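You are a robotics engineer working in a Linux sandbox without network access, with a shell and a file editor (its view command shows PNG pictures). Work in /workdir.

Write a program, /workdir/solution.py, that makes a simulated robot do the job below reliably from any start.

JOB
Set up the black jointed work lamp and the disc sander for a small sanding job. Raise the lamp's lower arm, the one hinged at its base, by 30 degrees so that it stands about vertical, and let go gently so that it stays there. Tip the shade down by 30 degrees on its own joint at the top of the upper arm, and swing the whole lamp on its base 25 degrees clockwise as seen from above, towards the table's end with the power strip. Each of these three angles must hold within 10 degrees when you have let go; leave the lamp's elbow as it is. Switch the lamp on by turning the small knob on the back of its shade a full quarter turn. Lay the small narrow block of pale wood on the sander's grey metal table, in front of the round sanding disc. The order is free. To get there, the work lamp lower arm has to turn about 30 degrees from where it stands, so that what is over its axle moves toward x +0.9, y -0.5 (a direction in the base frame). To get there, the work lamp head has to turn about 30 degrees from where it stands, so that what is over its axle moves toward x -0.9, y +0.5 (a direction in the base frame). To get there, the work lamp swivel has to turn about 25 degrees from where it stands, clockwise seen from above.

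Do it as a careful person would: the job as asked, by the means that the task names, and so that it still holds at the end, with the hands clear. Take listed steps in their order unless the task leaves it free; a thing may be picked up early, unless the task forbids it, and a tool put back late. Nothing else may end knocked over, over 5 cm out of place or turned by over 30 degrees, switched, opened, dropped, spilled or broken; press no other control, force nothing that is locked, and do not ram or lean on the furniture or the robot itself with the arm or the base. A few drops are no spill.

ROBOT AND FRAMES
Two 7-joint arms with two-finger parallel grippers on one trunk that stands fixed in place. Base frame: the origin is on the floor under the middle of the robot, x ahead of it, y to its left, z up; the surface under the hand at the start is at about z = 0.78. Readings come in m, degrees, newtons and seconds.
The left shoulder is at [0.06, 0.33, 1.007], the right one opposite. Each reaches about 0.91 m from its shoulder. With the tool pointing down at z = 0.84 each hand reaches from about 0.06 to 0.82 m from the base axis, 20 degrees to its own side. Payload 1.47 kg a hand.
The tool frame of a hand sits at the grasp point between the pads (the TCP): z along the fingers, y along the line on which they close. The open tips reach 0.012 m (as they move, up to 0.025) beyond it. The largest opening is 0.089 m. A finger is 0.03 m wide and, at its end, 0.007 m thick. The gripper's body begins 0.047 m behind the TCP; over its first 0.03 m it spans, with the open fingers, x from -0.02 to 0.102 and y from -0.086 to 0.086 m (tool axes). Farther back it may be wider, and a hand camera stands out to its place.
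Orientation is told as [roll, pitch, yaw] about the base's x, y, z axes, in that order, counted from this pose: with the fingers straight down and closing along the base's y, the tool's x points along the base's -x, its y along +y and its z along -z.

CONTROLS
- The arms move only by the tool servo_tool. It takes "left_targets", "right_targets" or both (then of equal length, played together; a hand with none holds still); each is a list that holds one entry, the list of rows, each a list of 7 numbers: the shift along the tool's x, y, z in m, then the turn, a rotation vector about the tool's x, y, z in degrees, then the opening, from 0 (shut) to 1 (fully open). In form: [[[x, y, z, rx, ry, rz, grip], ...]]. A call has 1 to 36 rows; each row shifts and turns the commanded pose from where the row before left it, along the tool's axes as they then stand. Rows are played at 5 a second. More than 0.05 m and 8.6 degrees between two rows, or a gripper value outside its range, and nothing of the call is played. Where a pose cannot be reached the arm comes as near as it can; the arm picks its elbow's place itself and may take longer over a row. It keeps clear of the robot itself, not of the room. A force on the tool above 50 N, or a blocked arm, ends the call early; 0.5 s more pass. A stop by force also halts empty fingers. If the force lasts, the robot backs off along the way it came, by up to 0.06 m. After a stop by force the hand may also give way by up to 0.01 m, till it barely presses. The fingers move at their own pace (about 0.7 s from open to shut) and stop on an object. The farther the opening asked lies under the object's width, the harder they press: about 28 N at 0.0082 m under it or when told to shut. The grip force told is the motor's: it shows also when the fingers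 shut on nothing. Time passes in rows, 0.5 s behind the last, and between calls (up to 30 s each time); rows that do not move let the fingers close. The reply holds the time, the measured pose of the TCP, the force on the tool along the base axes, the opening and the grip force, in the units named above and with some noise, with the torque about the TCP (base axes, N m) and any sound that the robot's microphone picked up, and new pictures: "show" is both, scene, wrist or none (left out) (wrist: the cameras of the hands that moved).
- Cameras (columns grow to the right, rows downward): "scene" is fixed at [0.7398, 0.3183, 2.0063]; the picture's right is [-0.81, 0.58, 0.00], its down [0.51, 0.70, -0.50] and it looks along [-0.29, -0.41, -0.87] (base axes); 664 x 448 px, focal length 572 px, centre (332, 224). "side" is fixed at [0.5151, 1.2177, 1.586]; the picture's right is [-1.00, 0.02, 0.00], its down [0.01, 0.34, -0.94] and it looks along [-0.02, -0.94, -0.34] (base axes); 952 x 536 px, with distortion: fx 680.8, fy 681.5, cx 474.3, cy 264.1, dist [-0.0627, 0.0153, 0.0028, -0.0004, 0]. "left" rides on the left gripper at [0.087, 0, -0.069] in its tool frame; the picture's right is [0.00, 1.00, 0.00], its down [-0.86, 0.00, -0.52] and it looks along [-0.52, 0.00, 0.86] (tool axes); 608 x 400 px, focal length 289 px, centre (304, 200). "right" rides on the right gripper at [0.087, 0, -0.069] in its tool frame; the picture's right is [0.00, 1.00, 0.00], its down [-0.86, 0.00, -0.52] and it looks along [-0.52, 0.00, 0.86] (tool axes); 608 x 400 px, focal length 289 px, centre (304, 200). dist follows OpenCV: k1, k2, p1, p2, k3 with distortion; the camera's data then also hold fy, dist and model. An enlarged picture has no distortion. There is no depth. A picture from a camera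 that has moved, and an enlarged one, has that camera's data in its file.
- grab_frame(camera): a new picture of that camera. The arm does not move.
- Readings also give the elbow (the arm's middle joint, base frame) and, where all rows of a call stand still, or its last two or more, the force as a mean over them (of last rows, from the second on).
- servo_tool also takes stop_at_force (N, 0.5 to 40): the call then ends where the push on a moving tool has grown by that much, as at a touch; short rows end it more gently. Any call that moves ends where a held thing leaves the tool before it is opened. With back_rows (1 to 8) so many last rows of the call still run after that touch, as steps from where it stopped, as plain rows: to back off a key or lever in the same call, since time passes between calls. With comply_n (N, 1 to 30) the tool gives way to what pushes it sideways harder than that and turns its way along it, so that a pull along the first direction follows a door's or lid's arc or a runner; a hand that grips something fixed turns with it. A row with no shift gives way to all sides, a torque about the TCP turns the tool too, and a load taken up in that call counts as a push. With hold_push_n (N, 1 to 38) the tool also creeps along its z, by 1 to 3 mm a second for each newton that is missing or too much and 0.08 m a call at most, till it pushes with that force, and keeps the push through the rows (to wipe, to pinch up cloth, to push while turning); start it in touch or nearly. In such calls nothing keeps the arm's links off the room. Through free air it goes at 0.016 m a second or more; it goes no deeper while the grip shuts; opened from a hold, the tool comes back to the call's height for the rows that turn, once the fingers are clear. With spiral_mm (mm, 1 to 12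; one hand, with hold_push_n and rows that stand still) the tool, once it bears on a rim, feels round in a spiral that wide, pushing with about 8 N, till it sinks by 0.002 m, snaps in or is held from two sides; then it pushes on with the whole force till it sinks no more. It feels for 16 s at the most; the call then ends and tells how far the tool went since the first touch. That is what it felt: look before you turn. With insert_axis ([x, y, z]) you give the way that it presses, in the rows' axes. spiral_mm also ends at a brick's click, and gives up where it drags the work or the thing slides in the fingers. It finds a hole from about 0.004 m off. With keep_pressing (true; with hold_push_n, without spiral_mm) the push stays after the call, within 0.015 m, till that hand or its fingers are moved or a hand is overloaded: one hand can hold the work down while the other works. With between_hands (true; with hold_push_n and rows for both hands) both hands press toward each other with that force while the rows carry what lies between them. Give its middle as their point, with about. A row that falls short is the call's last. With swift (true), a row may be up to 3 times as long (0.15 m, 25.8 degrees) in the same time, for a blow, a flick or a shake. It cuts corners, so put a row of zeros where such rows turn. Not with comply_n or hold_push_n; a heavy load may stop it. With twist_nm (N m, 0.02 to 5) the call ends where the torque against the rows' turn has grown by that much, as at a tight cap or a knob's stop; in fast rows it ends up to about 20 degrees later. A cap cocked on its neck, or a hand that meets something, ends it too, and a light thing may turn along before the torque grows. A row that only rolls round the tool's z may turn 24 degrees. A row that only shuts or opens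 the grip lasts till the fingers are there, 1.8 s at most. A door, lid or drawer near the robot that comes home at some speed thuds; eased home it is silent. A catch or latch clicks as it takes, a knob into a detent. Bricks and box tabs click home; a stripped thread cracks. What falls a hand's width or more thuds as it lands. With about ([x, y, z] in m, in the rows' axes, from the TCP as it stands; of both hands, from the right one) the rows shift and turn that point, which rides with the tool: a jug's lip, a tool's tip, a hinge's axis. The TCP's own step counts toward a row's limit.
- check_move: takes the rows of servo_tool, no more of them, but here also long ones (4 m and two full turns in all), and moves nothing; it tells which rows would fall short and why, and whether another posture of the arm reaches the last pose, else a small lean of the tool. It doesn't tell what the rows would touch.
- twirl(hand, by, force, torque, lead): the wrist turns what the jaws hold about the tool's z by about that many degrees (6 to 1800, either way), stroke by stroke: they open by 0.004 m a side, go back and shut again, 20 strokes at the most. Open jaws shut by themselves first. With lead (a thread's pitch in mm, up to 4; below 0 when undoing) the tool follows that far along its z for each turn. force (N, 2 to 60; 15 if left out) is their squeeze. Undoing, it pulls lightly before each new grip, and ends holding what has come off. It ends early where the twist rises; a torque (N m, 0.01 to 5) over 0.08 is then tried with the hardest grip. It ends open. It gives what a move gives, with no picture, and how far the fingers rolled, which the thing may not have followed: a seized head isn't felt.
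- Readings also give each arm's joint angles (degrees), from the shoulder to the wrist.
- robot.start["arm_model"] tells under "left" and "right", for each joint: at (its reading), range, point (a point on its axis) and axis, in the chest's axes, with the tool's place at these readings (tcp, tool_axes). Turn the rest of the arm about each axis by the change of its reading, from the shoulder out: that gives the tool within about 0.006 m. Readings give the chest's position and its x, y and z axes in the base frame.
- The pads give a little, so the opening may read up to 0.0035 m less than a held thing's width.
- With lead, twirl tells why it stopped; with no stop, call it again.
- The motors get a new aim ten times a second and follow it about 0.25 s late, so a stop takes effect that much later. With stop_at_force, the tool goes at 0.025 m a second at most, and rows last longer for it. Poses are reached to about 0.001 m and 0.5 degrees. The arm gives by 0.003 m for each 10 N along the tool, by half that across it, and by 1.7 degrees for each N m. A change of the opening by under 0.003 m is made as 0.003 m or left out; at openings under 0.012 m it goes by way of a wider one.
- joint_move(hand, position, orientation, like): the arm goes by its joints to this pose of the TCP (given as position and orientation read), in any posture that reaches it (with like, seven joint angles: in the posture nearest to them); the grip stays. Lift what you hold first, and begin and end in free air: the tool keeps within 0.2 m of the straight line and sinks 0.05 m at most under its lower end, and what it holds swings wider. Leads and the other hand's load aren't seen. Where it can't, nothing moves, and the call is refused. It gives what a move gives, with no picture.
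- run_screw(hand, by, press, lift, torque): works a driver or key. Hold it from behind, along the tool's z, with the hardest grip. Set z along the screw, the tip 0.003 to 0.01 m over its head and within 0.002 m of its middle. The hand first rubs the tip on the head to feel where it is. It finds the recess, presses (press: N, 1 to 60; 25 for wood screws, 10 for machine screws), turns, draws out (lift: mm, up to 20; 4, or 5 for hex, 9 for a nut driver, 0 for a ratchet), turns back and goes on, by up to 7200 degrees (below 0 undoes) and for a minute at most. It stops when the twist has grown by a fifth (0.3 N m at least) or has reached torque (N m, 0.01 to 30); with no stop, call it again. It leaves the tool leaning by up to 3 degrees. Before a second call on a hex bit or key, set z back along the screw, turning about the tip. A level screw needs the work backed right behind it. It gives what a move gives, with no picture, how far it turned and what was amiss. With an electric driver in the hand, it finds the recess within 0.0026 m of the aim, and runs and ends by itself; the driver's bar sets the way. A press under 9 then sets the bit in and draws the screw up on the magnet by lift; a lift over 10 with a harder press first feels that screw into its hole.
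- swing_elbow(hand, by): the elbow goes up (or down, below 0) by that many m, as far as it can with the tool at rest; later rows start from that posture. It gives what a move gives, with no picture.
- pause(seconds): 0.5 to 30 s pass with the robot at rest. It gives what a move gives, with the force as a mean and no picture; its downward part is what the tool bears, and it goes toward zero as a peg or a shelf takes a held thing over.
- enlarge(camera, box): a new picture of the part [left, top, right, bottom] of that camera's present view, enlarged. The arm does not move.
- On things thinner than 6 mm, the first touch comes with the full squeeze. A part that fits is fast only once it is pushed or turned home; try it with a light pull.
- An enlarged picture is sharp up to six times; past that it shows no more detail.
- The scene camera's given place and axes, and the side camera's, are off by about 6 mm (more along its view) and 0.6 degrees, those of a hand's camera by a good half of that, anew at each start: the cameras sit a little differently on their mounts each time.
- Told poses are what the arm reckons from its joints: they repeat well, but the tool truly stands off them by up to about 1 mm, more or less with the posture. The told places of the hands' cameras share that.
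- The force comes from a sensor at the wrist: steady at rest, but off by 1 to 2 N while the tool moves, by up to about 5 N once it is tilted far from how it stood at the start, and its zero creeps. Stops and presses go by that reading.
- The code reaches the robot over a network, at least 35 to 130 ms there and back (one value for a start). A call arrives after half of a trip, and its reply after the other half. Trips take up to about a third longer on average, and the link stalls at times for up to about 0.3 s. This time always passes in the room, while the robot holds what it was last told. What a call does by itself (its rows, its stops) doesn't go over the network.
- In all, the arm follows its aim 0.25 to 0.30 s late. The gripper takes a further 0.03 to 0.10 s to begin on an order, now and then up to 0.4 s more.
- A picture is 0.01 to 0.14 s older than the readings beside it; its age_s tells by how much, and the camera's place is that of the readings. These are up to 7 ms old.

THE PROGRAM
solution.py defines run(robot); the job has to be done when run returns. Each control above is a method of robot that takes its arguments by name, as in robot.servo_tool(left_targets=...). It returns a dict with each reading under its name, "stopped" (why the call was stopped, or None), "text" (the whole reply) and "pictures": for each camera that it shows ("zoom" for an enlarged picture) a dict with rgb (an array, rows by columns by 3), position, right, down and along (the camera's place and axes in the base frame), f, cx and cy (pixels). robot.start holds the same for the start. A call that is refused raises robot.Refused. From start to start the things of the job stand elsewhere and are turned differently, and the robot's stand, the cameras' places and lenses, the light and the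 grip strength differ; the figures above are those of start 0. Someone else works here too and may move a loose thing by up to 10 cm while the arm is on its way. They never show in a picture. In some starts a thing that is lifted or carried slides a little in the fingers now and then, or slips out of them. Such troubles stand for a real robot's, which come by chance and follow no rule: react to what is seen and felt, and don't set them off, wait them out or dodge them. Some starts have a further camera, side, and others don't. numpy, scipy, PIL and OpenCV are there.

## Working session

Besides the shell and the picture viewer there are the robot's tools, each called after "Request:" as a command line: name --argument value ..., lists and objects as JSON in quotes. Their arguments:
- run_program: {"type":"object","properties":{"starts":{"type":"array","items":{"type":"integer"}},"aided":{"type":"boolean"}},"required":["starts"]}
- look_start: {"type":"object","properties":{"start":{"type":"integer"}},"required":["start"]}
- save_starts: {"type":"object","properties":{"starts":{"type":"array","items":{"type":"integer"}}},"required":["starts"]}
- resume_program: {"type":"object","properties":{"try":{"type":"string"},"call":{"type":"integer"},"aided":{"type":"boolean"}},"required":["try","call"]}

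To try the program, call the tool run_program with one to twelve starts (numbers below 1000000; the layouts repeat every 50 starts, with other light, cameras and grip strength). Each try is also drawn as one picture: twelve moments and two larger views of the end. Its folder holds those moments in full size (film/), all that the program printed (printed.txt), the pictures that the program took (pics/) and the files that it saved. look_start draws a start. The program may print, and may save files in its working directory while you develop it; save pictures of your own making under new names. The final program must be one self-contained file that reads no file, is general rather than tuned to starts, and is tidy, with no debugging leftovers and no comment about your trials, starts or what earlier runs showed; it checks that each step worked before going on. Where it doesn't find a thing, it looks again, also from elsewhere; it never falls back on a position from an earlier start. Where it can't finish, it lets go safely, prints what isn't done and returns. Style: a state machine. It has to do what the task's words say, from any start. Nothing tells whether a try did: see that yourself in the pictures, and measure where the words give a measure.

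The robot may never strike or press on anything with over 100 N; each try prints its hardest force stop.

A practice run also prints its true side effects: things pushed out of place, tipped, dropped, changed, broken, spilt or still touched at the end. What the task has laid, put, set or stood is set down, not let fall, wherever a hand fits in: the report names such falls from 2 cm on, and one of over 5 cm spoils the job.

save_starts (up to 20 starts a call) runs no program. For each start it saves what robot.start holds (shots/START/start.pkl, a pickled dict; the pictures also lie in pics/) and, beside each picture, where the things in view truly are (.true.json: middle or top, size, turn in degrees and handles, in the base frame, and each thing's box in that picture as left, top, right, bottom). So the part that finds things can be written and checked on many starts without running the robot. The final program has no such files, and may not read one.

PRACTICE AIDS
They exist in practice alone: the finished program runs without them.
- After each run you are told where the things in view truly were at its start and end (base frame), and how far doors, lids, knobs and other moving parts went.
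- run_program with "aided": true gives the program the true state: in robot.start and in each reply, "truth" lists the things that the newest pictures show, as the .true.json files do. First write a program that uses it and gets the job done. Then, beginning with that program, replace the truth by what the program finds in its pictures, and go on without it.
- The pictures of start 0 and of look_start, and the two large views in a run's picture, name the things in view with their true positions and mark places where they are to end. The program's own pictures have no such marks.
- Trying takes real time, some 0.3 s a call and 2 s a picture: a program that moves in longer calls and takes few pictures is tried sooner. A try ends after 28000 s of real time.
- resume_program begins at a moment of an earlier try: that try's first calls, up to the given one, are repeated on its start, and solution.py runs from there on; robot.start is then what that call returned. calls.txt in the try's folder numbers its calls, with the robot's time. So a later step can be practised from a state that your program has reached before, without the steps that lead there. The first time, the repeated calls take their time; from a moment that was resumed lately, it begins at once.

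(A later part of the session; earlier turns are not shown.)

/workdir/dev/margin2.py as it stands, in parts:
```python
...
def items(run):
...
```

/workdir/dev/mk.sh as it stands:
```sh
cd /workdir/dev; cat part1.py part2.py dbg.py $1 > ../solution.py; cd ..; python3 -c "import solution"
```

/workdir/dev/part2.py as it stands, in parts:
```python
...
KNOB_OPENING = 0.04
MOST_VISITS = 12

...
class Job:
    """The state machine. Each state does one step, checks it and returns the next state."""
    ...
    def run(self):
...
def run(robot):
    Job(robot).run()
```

Request:
run_program --starts '[32,34,189]' --aided true

```text
start 32: the program ran to its end; ended at 159 s after 101 calls; force stops 0; side effects: none; picture: runs/030_start32/film.png
truly, at the start (base frame, m): work lamp lower arm middle [0.828, -0.126, 0.997], turned to 0.0 degrees (shut -35.0, open 10.0); work lamp head middle [0.521, 0.056, 1.24], turned to 0.0 degrees (shut -40.0, open 40.0); work lamp swivel middle [0.915, -0.19, 0.824], turned to 22.0 degrees (shut -46.0, open 40.0); work lamp switch middle [0.52, 0.122, 1.29], turned to 0.0 degrees (shut 0.0, open 90.0); wood scrap middle [0.431, -0.361, 0.793], turned 46.0 degrees; disc sander table middle [0.484, 0.148, 0.859], turned to 0.0 degrees (shut 0.0, open 22.0); disc sander disc middle [0.553, 0.16, 0.913], turned to 0.0 degrees (shut 0.0, open 360.0)
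truly, at the end (base frame, m): work lamp lower arm middle [0.915, -0.173, 1.028], turned to -28.5 degrees (shut -35.0, open 10.0); work lamp head middle [0.808, -0.021, 1.355], turned to 29.0 degrees (shut -40.0, open 40.0); work lamp swivel middle [0.915, -0.19, 0.824], turned to -3.2 degrees (shut -46.0, open 40.0); work lamp switch middle [0.836, 0.039, 1.404], turned to 89.8 degrees (shut 0.0, open 90.0); wood scrap middle [0.487, 0.144, 0.885], turned -175.0 degrees; disc sander table middle [0.484, 0.148, 0.859], turned to 0.0 degrees (shut 0.0, open 22.0)
truly, parts that move: work lamp lower arm turns from -35 (shut) to 10 (open) degrees: 0 at the start, -28.5 to 0 on the way, -28.5 at the end; work lamp head turns from -40 (shut) to 40 (open) degrees: 0 at the start, 0 to 29 on the way, 29 at the end; work lamp swivel turns from -46 (shut) to 40 (open) degrees: 22 at the start, -3.2 to 22 on the way, -3.2 at the end; work lamp switch turns from 0 (shut) to 90 (open) degrees: 0 at the start, 0 to 89.8 on the way, 89.8 at the end; disc sander table turns from 0 (shut) to 22 (open) degrees: 0 at the start, 0 to 0 on the way, 0 at the end; disc sander disc turns from 0 (shut) to 360 (open) degrees: 0 at the start, 0 to 0 on the way, 0 at the end; work lamp upper arm turns from -40 (shut) to 15 (open) degrees: 0 at the start, 0 to 0.3 on the way, 0.3 at the end; disc sander switch turns from 0 (shut) to 36 (open) degrees: -0 at the start, -0 to -0 on the way, -0 at the end
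The job is done.

start 34: the program ran to its end; ended at 184 s after 113 calls; force stops 0; side effects: none; picture: runs/030_start34/film.png
truly, at the start (base frame, m): work lamp lower arm middle [0.778, -0.026, 0.997], turned to 0.0 degrees (shut -35.0, open 10.0); work lamp head middle [0.471, 0.156, 1.24], turned to 0.0 degrees (shut -40.0, open 40.0); work lamp swivel middle [0.865, -0.09, 0.824], turned to 22.0 degrees (shut -46.0, open 40.0); work lamp switch middle [0.47, 0.222, 1.29], turned to 0.0 degrees (shut 0.0, open 90.0); wood scrap middle [0.723, -0.363, 0.793], turned -74.0 degrees; disc sander table middle [0.434, 0.248, 0.859], turned to 0.0 degrees (shut 0.0, open 22.0); disc sander disc middle [0.503, 0.26, 0.913], turned to 0.0 degrees (shut 0.0, open 360.0); work lamp upper arm middle [0.616, 0.067, 1.224], turned to 0.0 degrees (shut -40.0, open 15.0)
truly, at the end (base frame, m): work lamp lower arm middle [0.864, -0.073, 1.028], turned to -28.3 degrees (shut -35.0, open 10.0); work lamp head middle [0.76, 0.082, 1.353], turned to 29.3 degrees (shut -40.0, open 40.0); work lamp swivel middle [0.865, -0.09, 0.824], turned to -4.1 degrees (shut -46.0, open 40.0); work lamp switch middle [0.789, 0.143, 1.402], turned to 89.7 degrees (shut 0.0, open 90.0); wood scrap middle [0.428, 0.252, 0.885], turned 5.0 degrees; disc sander table middle [0.434, 0.248, 0.859], turned to 0.0 degrees (shut 0.0, open 22.0)
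truly, parts that move: work lamp lower arm turns from -35 (shut) to 10 (open) degrees: 0 at the start, -28.3 to 0 on the way, -28.3 at the end; work lamp head turns from -40 (shut) to 40 (open) degrees: 0 at the start, 0 to 29.3 on the way, 29.3 at the end; work lamp swivel turns from -46 (shut) to 40 (open) degrees: 22 at the start, -4.2 to 22 on the way, -4.1 at the end; work lamp switch turns from 0 (shut) to 90 (open) degrees: 0 at the start, 0 to 89.7 on the way, 89.7 at the end; disc sander table turns from 0 (shut) to 22 (open) degrees: 0 at the start, 0 to 0 on the way, 0 at the end; disc sander disc turns from 0 (shut) to 360 (open) degrees: 0 at the start, 0 to 0 on the way, 0 at the end; work lamp upper arm turns from -40 (shut) to 15 (open) degrees: 0 at the start, 0 to 0.3 on the way, 0.3 at the end; power strip switch turns from 0 (shut) to 36 (open) degrees: 36 at the start, 36 to 36 on the way, 36 at the end
The job is done.

start 189: the program ran to its end; ended at 332 s after 212 calls; force stops 0; side effects: none; picture: runs/030_start189/film.png
truly, at the start (base frame, m): work lamp lower arm middle [0.778, -0.026, 0.997], turned to 0.0 degrees (shut -35.0, open 10.0); work lamp head middle [0.471, 0.156, 1.24], turned to 0.0 degrees (shut -40.0, open 40.0); work lamp swivel middle [0.865, -0.09, 0.824], turned to 22.0 degrees (shut -46.0, open 40.0); work lamp switch middle [0.47, 0.222, 1.29], turned to 0.0 degrees (shut 0.0, open 90.0); wood scrap middle [0.506, -0.371, 0.793], turned -62.0 degrees; disc sander table middle [0.434, 0.248, 0.859], turned to 0.0 degrees (shut 0.0, open 22.0); disc sander disc middle [0.503, 0.26, 0.913], turned to 0.0 degrees (shut 0.0, open 360.0); work lamp upper arm middle [0.616, 0.067,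 1.224], turned to 0.0 degrees (shut -40.0, open 15.0)
truly, at the end (base frame, m): work lamp lower arm middle [0.865, -0.073, 1.028], turned to -28.5 degrees (shut -35.0, open 10.0); work lamp head middle [0.762, 0.08, 1.352], turned to 30.5 degrees (shut -40.0, open 40.0); work lamp swivel middle [0.865, -0.09, 0.824], turned to -4.2 degrees (shut -46.0, open 40.0); work lamp switch middle [0.79, 0.141, 1.4], turned to 89.7 degrees (shut 0.0, open 90.0); wood scrap middle [0.432, 0.245, 0.886], turned 1.0 degrees; disc sander table middle [0.434, 0.248, 0.859], turned to 0.0 degrees (shut 0.0, open 22.0); power strip switch middle [0.415, 0.628, 0.838], turned to 36.0 degrees (shut 0.0, open 36.0)
truly, parts that move: work lamp lower arm turns from -35 (shut) to 10 (open) degrees: 0 at the start, -28.5 to 0 on the way, -28.5 at the end; work lamp head turns from -40 (shut) to 40 (open) degrees: 0 at the start, 0 to 30.5 on the way, 30.5 at the end; work lamp swivel turns from -46 (shut) to 40 (open) degrees: 22 at the start, -4.6 to 22 on the way, -4.2 at the end; work lamp switch turns from 0 (shut) to 90 (open) degrees: 0 at the start, 0 to 89.7 on the way, 89.7 at the end; disc sander table turns from 0 (shut) to 22 (open) degrees: 0 at the start, 0 to 0 on the way, 0 at the end; disc sander disc turns from 0 (shut) to 360 (open) degrees: 0 at the start, 0 to 0 on the way, 0 at the end; work lamp upper arm turns from -40 (shut) to 15 (open) degrees: 0 at the start, 0 to 0.3 on the way, 0.3 at the end; power strip switch turns from 0 (shut) to 36 (open) degrees: 36 at the start, 36 to 36 on the way, 36 at the end
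place_block: stopped in row 4 (right hand): the held thing left the tool; the commanded pose is now the measured one
pick_block: stopped in row 7 (right hand): the held thing left the tool; the commanded pose is now the measured one
pick_block: stopped in row 8 (right hand): the held thing left the tool; the commanded pose is now the measured one
place_block: stopped in row 4 (right hand): the held thing left the tool; the commanded pose is now the measured one
place_block: stopped (right hand): the held thing left the tool; the commanded pose is now the measured one
The job is done.
```

```bash
cd /workdir; sed -i 's/^MOST_VISITS = 12/MOST_VISITS = 20/' dev/part2.py; cat > dev/x6.py <<'E'

def dev_main(r):
    r.start = dict(r.start); r.start['pictures'] = {k: v for k, v in r.start['pictures'].items() if k != 'side'}
    Job(r).run()
E
sh dev/mk.sh x6.py
cat > dev/rep.py <<'E'
import sys,glob,re,numpy as np
for d in sorted(sum([glob.glob(f'/workdir/runs/{a}_start*') for a in sys.argv[1:]],[])):
    try: L=open(d+'/log.txt').read().splitlines()
    except FileNotFoundError: continue
    st=None;F={};sup=[];bs=[];seq=[]
    for l in L:
        if l.startswith('=='): st=l[3:]; seq.append(st)
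        m=re.search(r' F \[([^\]]*)\]',l)
        if m: F[st]=max(F.get(st,0),np.linalg.norm(eval(m.group(1))))
        m=re.search(r'sup ([\d.]+)',l)
        if m: sup.append(float(m.group(1)))
        m=re.search(r'^  block .*, \d, ([\d.]+)\)',l)
        if m: bs.append(float(m.group(1)))
    print(d.split('/')[-1],'F',{k[:5]:round(v) for k,v in F.items() if v>6},'lamp sup',min(sup,default=0),'block sup',min(bs,default=0),'states',len(seq))
E
```

```text
(no output)
```

Request:
run_program --starts '[168,28,14,152,34,39]' --aided true

```text
start 168: the program ran to its end; ended at 221 s after 136 calls; force stops 0; side effects: none; picture: runs/031_start168/film.png
truly, at the start (base frame, m): work lamp lower arm middle [0.778, -0.126, 0.997], turned to 0.0 degrees (shut -35.0, open 10.0); work lamp head middle [0.471, 0.056, 1.24], turned to 0.0 degrees (shut -40.0, open 40.0); work lamp swivel middle [0.865, -0.19, 0.824], turned to 22.0 degrees (shut -46.0, open 40.0); work lamp switch middle [0.47, 0.122, 1.29], turned to 0.0 degrees (shut 0.0, open 90.0); wood scrap middle [0.474, -0.282, 0.793], turned -53.0 degrees; disc sander table middle [0.434, 0.148, 0.859], turned to 0.0 degrees (shut 0.0, open 22.0); disc sander disc middle [0.503, 0.16, 0.913], turned to 0.0 degrees (shut 0.0, open 360.0); work lamp upper arm middle [0.616, -0.033, 1.224], turned to 0.0 degrees (shut -40.0, open 15.0); power strip switch middle [0.415, 0.528, 0.838], turned to 36.0 degrees (shut 0.0, open 36.0)
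truly, at the end (base frame, m): work lamp lower arm middle [0.865, -0.173, 1.028], turned to -28.4 degrees (shut -35.0, open 10.0); work lamp head middle [0.762, -0.016, 1.357], turned to 27.2 degrees (shut -40.0, open 40.0); work lamp swivel middle [0.865, -0.19, 0.824], turned to -4.8 degrees (shut -46.0, open 40.0); work lamp switch middle [0.792, 0.043, 1.408], turned to 89.7 degrees (shut 0.0, open 90.0); wood scrap middle [0.456, 0.15, 0.885], turned -176.0 degrees; disc sander table middle [0.434, 0.148, 0.859], turned to 0.0 degrees (shut 0.0, open 22.0)
truly, parts that move: work lamp lower arm turns from -35 (shut) to 10 (open) degrees: 0 at the start, -28.4 to 0 on the way, -28.4 at the end; work lamp head turns from -40 (shut) to 40 (open) degrees: 0 at the start, 0 to 27.2 on the way, 27.2 at the end; work lamp swivel turns from -46 (shut) to 40 (open) degrees: 22 at the start, -4.8 to 22 on the way, -4.8 at the end; work lamp switch turns from 0 (shut) to 90 (open) degrees: 0 at the start, 0 to 89.7 on the way, 89.7 at the end; disc sander table turns from 0 (shut) to 22 (open) degrees: 0 at the start, 0 to 0 on the way, 0 at the end; disc sander disc turns from 0 (shut) to 360 (open) degrees: 0 at the start, 0 to 0 on the way, 0 at the end; work lamp upper arm turns from -40 (shut) to 15 (open) degrees: 0 at the start, -0.1 to 0.3 on the way, 0.3 at the end; power strip switch turns from 0 (shut) to 36 (open) degrees: 36 at the start, 36 to 36 on the way, 36 at the end
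swing_lamp: stopped in row 3 (right hand): the held thing left the tool; the commanded pose is now the measured one
pick_block: the block is not between the fingers
The job is done.

start 28: the program ran to its end; ended at 159 s after 95 calls; force stops 0; side effects: none; picture: runs/031_start28/film.png
truly, at the start (base frame, m): work lamp lower arm middle [0.728, -0.126, 0.997], turned to 0.0 degrees (shut -35.0, open 10.0); work lamp head middle [0.421, 0.056, 1.24], turned to 0.0 degrees (shut -40.0, open 40.0); work lamp swivel middle [0.815, -0.19, 0.824], turned to 22.0 degrees (shut -46.0, open 40.0); work lamp switch middle [0.42, 0.122, 1.29], turned to 0.0 degrees (shut 0.0, open 90.0); wood scrap middle [0.327, -0.453, 0.793], turned 135.0 degrees; disc sander table middle [0.384, 0.148, 0.859], turned to 0.0 degrees (shut 0.0, open 22.0); disc sander disc middle [0.453, 0.16, 0.913], turned to 0.0 degrees (shut 0.0, open 360.0); work lamp upper arm middle [0.566, -0.033, 1.224], turned to 0.0 degrees (shut -40.0, open 15.0); power strip switch middle [0.365, 0.528, 0.838], turned to 36.0 degrees (shut 0.0, open 36.0); belt cleaning block middle [0.404, -0.25, 0.8], turned -180.0 degrees
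truly, at the end (base frame, m): work lamp lower arm middle [0.817, -0.176, 1.029], turned to -29.5 degrees (shut -35.0, open 10.0); work lamp head middle [0.717, -0.025, 1.36], turned to 27.8 degrees (shut -40.0, open 40.0); work lamp swivel middle [0.815, -0.19, 0.824], turned to -4.6 degrees (shut -46.0, open 40.0); work lamp switch middle [0.747, 0.033, 1.411], turned to 89.7 degrees (shut 0.0, open 90.0); wood scrap middle [0.388, 0.145, 0.885], turned -176.0 degrees; disc sander table middle [0.384, 0.148, 0.859], turned to 0.0 degrees (shut 0.0, open 22.0); disc sander plug middle [0.462, 0.521, 0.848], turned -180.0 degrees; belt cleaning block middle [0.404, -0.25, 0.8], turned -180.0 degrees
truly, parts that move: work lamp lower arm turns from -35 (shut) to 10 (open) degrees: 0 at the start, -29.5 to 0.1 on the way, -29.5 at the end; work lamp head turns from -40 (shut) to 40 (open) degrees: 0 at the start, 0 to 27.8 on the way, 27.8 at the end; work lamp swivel turns from -46 (shut) to 40 (open) degrees: 22 at the start, -4.6 to 22 on the way, -4.6 at the end; work lamp switch turns from 0 (shut) to 90 (open) degrees: 0 at the start, 0 to 89.7 on the way, 89.7 at the end; disc sander table turns from 0 (shut) to 22 (open) degrees: 0 at the start, 0 to 0 on the way, 0 at the end; disc sander disc turns from 0 (shut) to 360 (open) degrees: 0 at the start, 0 to 0 on the way, 0 at the end; work lamp upper arm turns from -40 (shut) to 15 (open) degrees: 0 at the start, 0 to 0.3 on the way, 0.3 at the end; power strip switch turns from 0 (shut) to 36 (open) degrees: 36 at the start, 36 to 36 on the way, 36 at the end
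The job is done.

start 14: the program ran to its end; ended at 160 s after 97 calls; force stops 0; side effects: none; picture: runs/031_start14/film.png
truly, at the start (base frame, m): work lamp lower arm middle [0.728, -0.076, 0.997], turned to 0.0 degrees (shut -35.0, open 10.0); work lamp head middle [0.421, 0.106, 1.24], turned to 0.0 degrees (shut -40.0, open 40.0); work lamp swivel middle [0.815, -0.14, 0.824], turned to 22.0 degrees (shut -46.0, open 40.0); work lamp switch middle [0.42, 0.172, 1.29], turned to 0.0 degrees (shut 0.0, open 90.0); wood scrap middle [0.449, -0.18, 0.793], turned 39.0 degrees; disc sander table middle [0.384, 0.198, 0.859], turned to 0.0 degrees (shut 0.0, open 22.0); disc sander disc middle [0.453, 0.21, 0.913], turned to 0.0 degrees (shut 0.0, open 360.0); work lamp upper arm middle [0.566, 0.017, 1.224], turned to 0.0 degrees (shut -40.0, open 15.0)
truly, at the end (base frame, m): work lamp lower arm middle [0.814, -0.12, 1.028], turned to -27.5 degrees (shut -35.0, open 10.0); work lamp head middle [0.71, 0.045, 1.359], turned to 24.8 degrees (shut -40.0, open 40.0); work lamp swivel middle [0.815, -0.14, 0.824], turned to -5.9 degrees (shut -46.0, open 40.0); work lamp switch middle [0.742, 0.102, 1.41], turned to 89.5 degrees (shut 0.0, open 90.0); wood scrap middle [0.389, 0.202, 0.885], turned -175.0 degrees; disc sander table middle [0.384, 0.198, 0.859], turned to 0.0 degrees (shut 0.0, open 22.0)
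truly, parts that move: work lamp lower arm turns from -35 (shut) to 10 (open) degrees: 0 at the start, -27.5 to 0 on the way, -27.5 at the end; work lamp head turns from -40 (shut) to 40 (open) degrees: 0 at the start, 0 to 24.8 on the way, 24.8 at the end; work lamp swivel turns from -46 (shut) to 40 (open) degrees: 22 at the start, -5.9 to 22 on the way, -5.9 at the end; work lamp switch turns from 0 (shut) to 90 (open) degrees: 0 at the start, 0 to 89.5 on the way, 89.5 at the end; disc sander table turns from 0 (shut) to 22 (open) degrees: 0 at the start, 0 to 0 on the way, 0 at the end; disc sander disc turns from 0 (shut) to 360 (open) degrees: 0 at the start, 0 to 0 on the way, 0 at the end; work lamp upper arm turns from -40 (shut) to 15 (open) degrees: 0 at the start, 0 to 0.3 on the way, 0.3 at the end; disc sander switch turns from 0 (shut) to 36 (open) degrees: -0 at the start, -0 to -0 on the way, -0 at the end
The job is done.

start 152: the program ran to its end; ended at 156 s after 96 calls; force stops 0; side effects: none; picture: runs/031_start152/film.png
truly, at the start (base frame, m): work lamp lower arm middle [0.778, -0.076, 0.997], turned to 0.0 degrees (shut -35.0, open 10.0); work lamp head middle [0.471, 0.106, 1.24], turned to 0.0 degrees (shut -40.0, open 40.0); work lamp swivel middle [0.865, -0.14, 0.824], turned to 22.0 degrees (shut -46.0, open 40.0); work lamp switch middle [0.47, 0.172, 1.29], turned to 0.0 degrees (shut 0.0, open 90.0); wood scrap middle [0.419, -0.396, 0.793], turned 69.0 degrees; disc sander table middle [0.434, 0.198, 0.859], turned to 0.0 degrees (shut 0.0, open 22.0); disc sander disc middle [0.503, 0.21, 0.913], turned to 0.0 degrees (shut 0.0, open 360.0); work lamp upper arm middle [0.616, 0.017, 1.224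], turned to 0.0 degrees (shut -40.0, open 15.0)
truly, at the end (base frame, m): work lamp lower arm middle [0.866, -0.125, 1.028], turned to -29.2 degrees (shut -35.0, open 10.0); work lamp head middle [0.765, 0.025, 1.357], turned to 29.0 degrees (shut -40.0, open 40.0); work lamp swivel middle [0.865, -0.14, 0.824], turned to -4.2 degrees (shut -46.0, open 40.0); work lamp switch middle [0.794, 0.085, 1.407], turned to 89.7 degrees (shut 0.0, open 90.0); wood scrap middle [0.437, 0.201, 0.885], turned -175.0 degrees; disc sander table middle [0.434, 0.198, 0.859], turned to 0.0 degrees (shut 0.0, open 22.0)
truly, parts that move: work lamp lower arm turns from -35 (shut) to 10 (open) degrees: 0 at the start, -29.2 to 0 on the way, -29.2 at the end; work lamp head turns from -40 (shut) to 40 (open) degrees: 0 at the start, 0 to 29 on the way, 29 at the end; work lamp swivel turns from -46 (shut) to 40 (open) degrees: 22 at the start, -4.2 to 22 on the way, -4.2 at the end; work lamp switch turns from 0 (shut) to 90 (open) degrees: 0 at the start, 0 to 89.7 on the way, 89.7 at the end; disc sander table turns from 0 (shut) to 22 (open) degrees: 0 at the start, 0 to 0 on the way, 0 at the end; disc sander disc turns from 0 (shut) to 360 (open) degrees: 0 at the start, 0 to 0 on the way, 0 at the end; work lamp upper arm turns from -40 (shut) to 15 (open) degrees: 0 at the start, 0 to 0.3 on the way, 0.3 at the end; disc sander switch turns from 0 (shut) to 36 (open) degrees: -0 at the start, -0 to -0 on the way, -0 at the end
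The job is done.

start 34: the program ran to its end; ended at 169 s after 100 calls; force stops 0; side effects: none; picture: runs/031_start34/film.png
truly, at the start (base frame, m): work lamp lower arm middle [0.778, -0.026, 0.997], turned to 0.0 degrees (shut -35.0, open 10.0); work lamp head middle [0.471, 0.156, 1.24], turned to 0.0 degrees (shut -40.0, open 40.0); work lamp swivel middle [0.865, -0.09, 0.824], turned to 22.0 degrees (shut -46.0, open 40.0); work lamp switch middle [0.47, 0.222, 1.29], turned to 0.0 degrees (shut 0.0, open 90.0); wood scrap middle [0.723, -0.363, 0.793], turned -74.0 degrees; disc sander table middle [0.434, 0.248, 0.859], turned to 0.0 degrees (shut 0.0, open 22.0); disc sander disc middle [0.503, 0.26, 0.913], turned to 0.0 degrees (shut 0.0, open 360.0); work lamp upper arm middle [0.616, 0.067, 1.224], turned to 0.0 degrees (shut -40.0, open 15.0)
truly, at the end (base frame, m): work lamp lower arm middle [0.866, -0.075, 1.028], turned to -29.3 degrees (shut -35.0, open 10.0); work lamp head middle [0.763, 0.075, 1.36], turned to 27.7 degrees (shut -40.0, open 40.0); work lamp swivel middle [0.865, -0.09, 0.824], turned to -3.7 degrees (shut -46.0, open 40.0); work lamp switch middle [0.792, 0.134, 1.41], turned to 89.5 degrees (shut 0.0, open 90.0); wood scrap middle [0.429, 0.253, 0.885], turned 5.0 degrees; disc sander table middle [0.434, 0.248, 0.859], turned to 0.1 degrees (shut 0.0, open 22.0)
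truly, parts that move: work lamp lower arm turns from -35 (shut) to 10 (open) degrees: 0 at the start, -29.3 to 0 on the way, -29.3 at the end; work lamp head turns from -40 (shut) to 40 (open) degrees: 0 at the start, 0 to 27.7 on the way, 27.7 at the end; work lamp swivel turns from -46 (shut) to 40 (open) degrees: 22 at the start, -3.8 to 22 on the way, -3.7 at the end; work lamp switch turns from 0 (shut) to 90 (open) degrees: 0 at the start, 0 to 89.5 on the way, 89.5 at the end; disc sander table turns from 0 (shut) to 22 (open) degrees: 0 at the start, 0 to 0.1 on the way, 0.1 at the end; disc sander disc turns from 0 (shut) to 360 (open) degrees: 0 at the start, 0 to 0 on the way, 0 at the end; work lamp upper arm turns from -40 (shut) to 15 (open) degrees: 0 at the start, 0 to 0.3 on the way, 0.3 at the end; power strip switch turns from 0 (shut) to 36 (open) degrees: 36 at the start, 36 to 36 on the way, 36 at the end
The job is done.

start 39: the program ran to its end; ended at 156 s after 95 calls; force stops 0; side effects: none; picture: runs/031_start39/film.png
truly, at the start (base frame, m): work lamp lower arm middle [0.778, -0.026, 0.997], turned to 0.0 degrees (shut -35.0, open 10.0); work lamp head middle [0.471, 0.156, 1.24], turned to 0.0 degrees (shut -40.0, open 40.0); work lamp swivel middle [0.865, -0.09, 0.824], turned to 22.0 degrees (shut -46.0, open 40.0); work lamp switch middle [0.47, 0.222, 1.29], turned to 0.0 degrees (shut 0.0, open 90.0); wood scrap middle [0.506, -0.371, 0.793], turned -62.0 degrees; disc sander table middle [0.434, 0.248, 0.859], turned to 0.0 degrees (shut 0.0, open 22.0); disc sander disc middle [0.503, 0.26, 0.913], turned to 0.0 degrees (shut 0.0, open 360.0); work lamp upper arm middle [0.616, 0.067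, 1.224], turned to 0.0 degrees (shut -40.0, open 15.0)
truly, at the end (base frame, m): work lamp lower arm middle [0.865, -0.074, 1.028], turned to -28.7 degrees (shut -35.0, open 10.0); work lamp head middle [0.763, 0.075, 1.349], turned to 32.8 degrees (shut -40.0, open 40.0); work lamp swivel middle [0.865, -0.09, 0.824], turned to -3.8 degrees (shut -46.0, open 40.0); work lamp switch middle [0.79, 0.138, 1.395], turned to 89.6 degrees (shut 0.0, open 90.0); wood scrap middle [0.441, 0.248, 0.885], turned 3.0 degrees; disc sander table middle [0.434, 0.248, 0.859], turned to 0.0 degrees (shut 0.0, open 22.0); power strip switch middle [0.415, 0.628, 0.838], turned to 36.0 degrees (shut 0.0, open 36.0)
truly, parts that move: work lamp lower arm turns from -35 (shut) to 10 (open) degrees: 0 at the start, -28.7 to 0 on the way, -28.7 at the end; work lamp head turns from -40 (shut) to 40 (open) degrees: 0 at the start, 0 to 32.8 on the way, 32.8 at the end; work lamp swivel turns from -46 (shut) to 40 (open) degrees: 22 at the start, -4.8 to 22 on the way, -3.8 at the end; work lamp switch turns from 0 (shut) to 90 (open) degrees: 0 at the start, 0 to 89.6 on the way, 89.6 at the end; disc sander table turns from 0 (shut) to 22 (open) degrees: 0 at the start, 0 to 0 on the way, 0 at the end; disc sander disc turns from 0 (shut) to 360 (open) degrees: 0 at the start, 0 to 0 on the way, 0 at the end; work lamp upper arm turns from -40 (shut) to 15 (open) degrees: 0 at the start, 0 to 0.3 on the way, 0.3 at the end; disc sander switch turns from 0 (shut) to 36 (open) degrees: -0 at the start, -0 to -0 on the way, -0 at the end
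The job is done.
```

```bash
cd /workdir; python3 dev/rep.py 017 030 031; cat dev/part1.py dev/part2.py > solution.py
```

```text
017_start50 F {'switc': 8, 'swing': 23, 'tip_s': 10, 'raise': 20} lamp sup 0.72 block sup 0.92 states 12
017_start51 F {'switc': 7, 'swing': 21, 'raise': 20} lamp sup 0.78 block sup 0.87 states 12
017_start52 F {'swing': 21, 'tip_s': 6, 'raise': 19} lamp sup 0.7 block sup 0.95 states 12
017_start53 F {'swing': 22, 'tip_s': 9, 'raise': 19} lamp sup 0.74 block sup 0.91 states 12
017_start56 F {'swing': 22, 'tip_s': 7, 'raise': 18} lamp sup 0.75 block sup 0.94 states 12
017_start57 F {'switc': 6, 'swing': 22, 'tip_s': 9, 'raise': 20} lamp sup 0.75 block sup 0.92 states 13
017_start60 F {'swing': 20, 'tip_s': 9, 'raise': 19} lamp sup 0.72 block sup 0.93 states 14
017_start63 F {'switc': 7, 'swing': 22, 'tip_s': 10, 'raise': 19} lamp sup 0.7 block sup 0.94 states 12
017_start64 F {'swing': 22, 'raise': 19} lamp sup 0.74 block sup 0.93 states 12
017_start65 F {'swing': 22, 'raise': 20} lamp sup 0.74 block sup 0.92 states 16
017_start66 F {'switc': 9, 'swing': 16, 'tip_s': 10, 'raise': 15} lamp sup 0.68 block sup 0.94 states 12
017_start67 F {'take_': 7, 'swing': 25, 'tip_s': 9, 'raise': 22, 'find_': 8} lamp sup 0.71 block sup 0.9 states 12
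030_start189 F {'switc': 6, 'swing': 19, 'raise': 24} lamp sup 0.76 block sup 0.89 states 26
030_start32 F {'swing': 22, 'tip_s': 8, 'raise': 20} lamp sup 0.74 block sup 0.96 states 13
030_start34 F {'swing': 22, 'tip_s': 8, 'raise': 18} lamp sup 0.81 block sup 0.92 states 14
031_start14 F {'swing': 21, 'tip_s': 8, 'raise': 19} lamp sup 0.75 block sup 0.94 states 13
031_start152 F {'switc': 7, 'take_': 7, 'swing': 20, 'raise': 18, 'check': 6} lamp sup 0.67 block sup 0.96 states 13
031_start168 F {'switc': 12, 'swing': 21, 'tip_s': 8, 'raise': 20} lamp sup 0.54 block sup 0.89 states 18
031_start28 F {'switc': 7, 'swing': 25, 'raise': 21} lamp sup 0.66 block sup 0.95 states 13
031_start34 F {'switc': 8, 'swing': 21, 'tip_s': 9, 'raise': 19} lamp sup 0.73 block sup 0.94 states 13
031_start39 F {'switc': 6, 'swing': 25, 'raise': 25} lamp sup 0.71 block sup 0.93 states 13
```

```bash
cd /workdir && cat dev/part1.py dev/part2.py | diff - solution.py && echo same && wc -l solution.py && awk 'length>110' solution.py | wc -l && python3 -m py_compile solution.py && ls runs | tail -5
```

```text
same
1045 solution.py
0
031_start152
031_start168
031_start28
031_start34
031_start39
```

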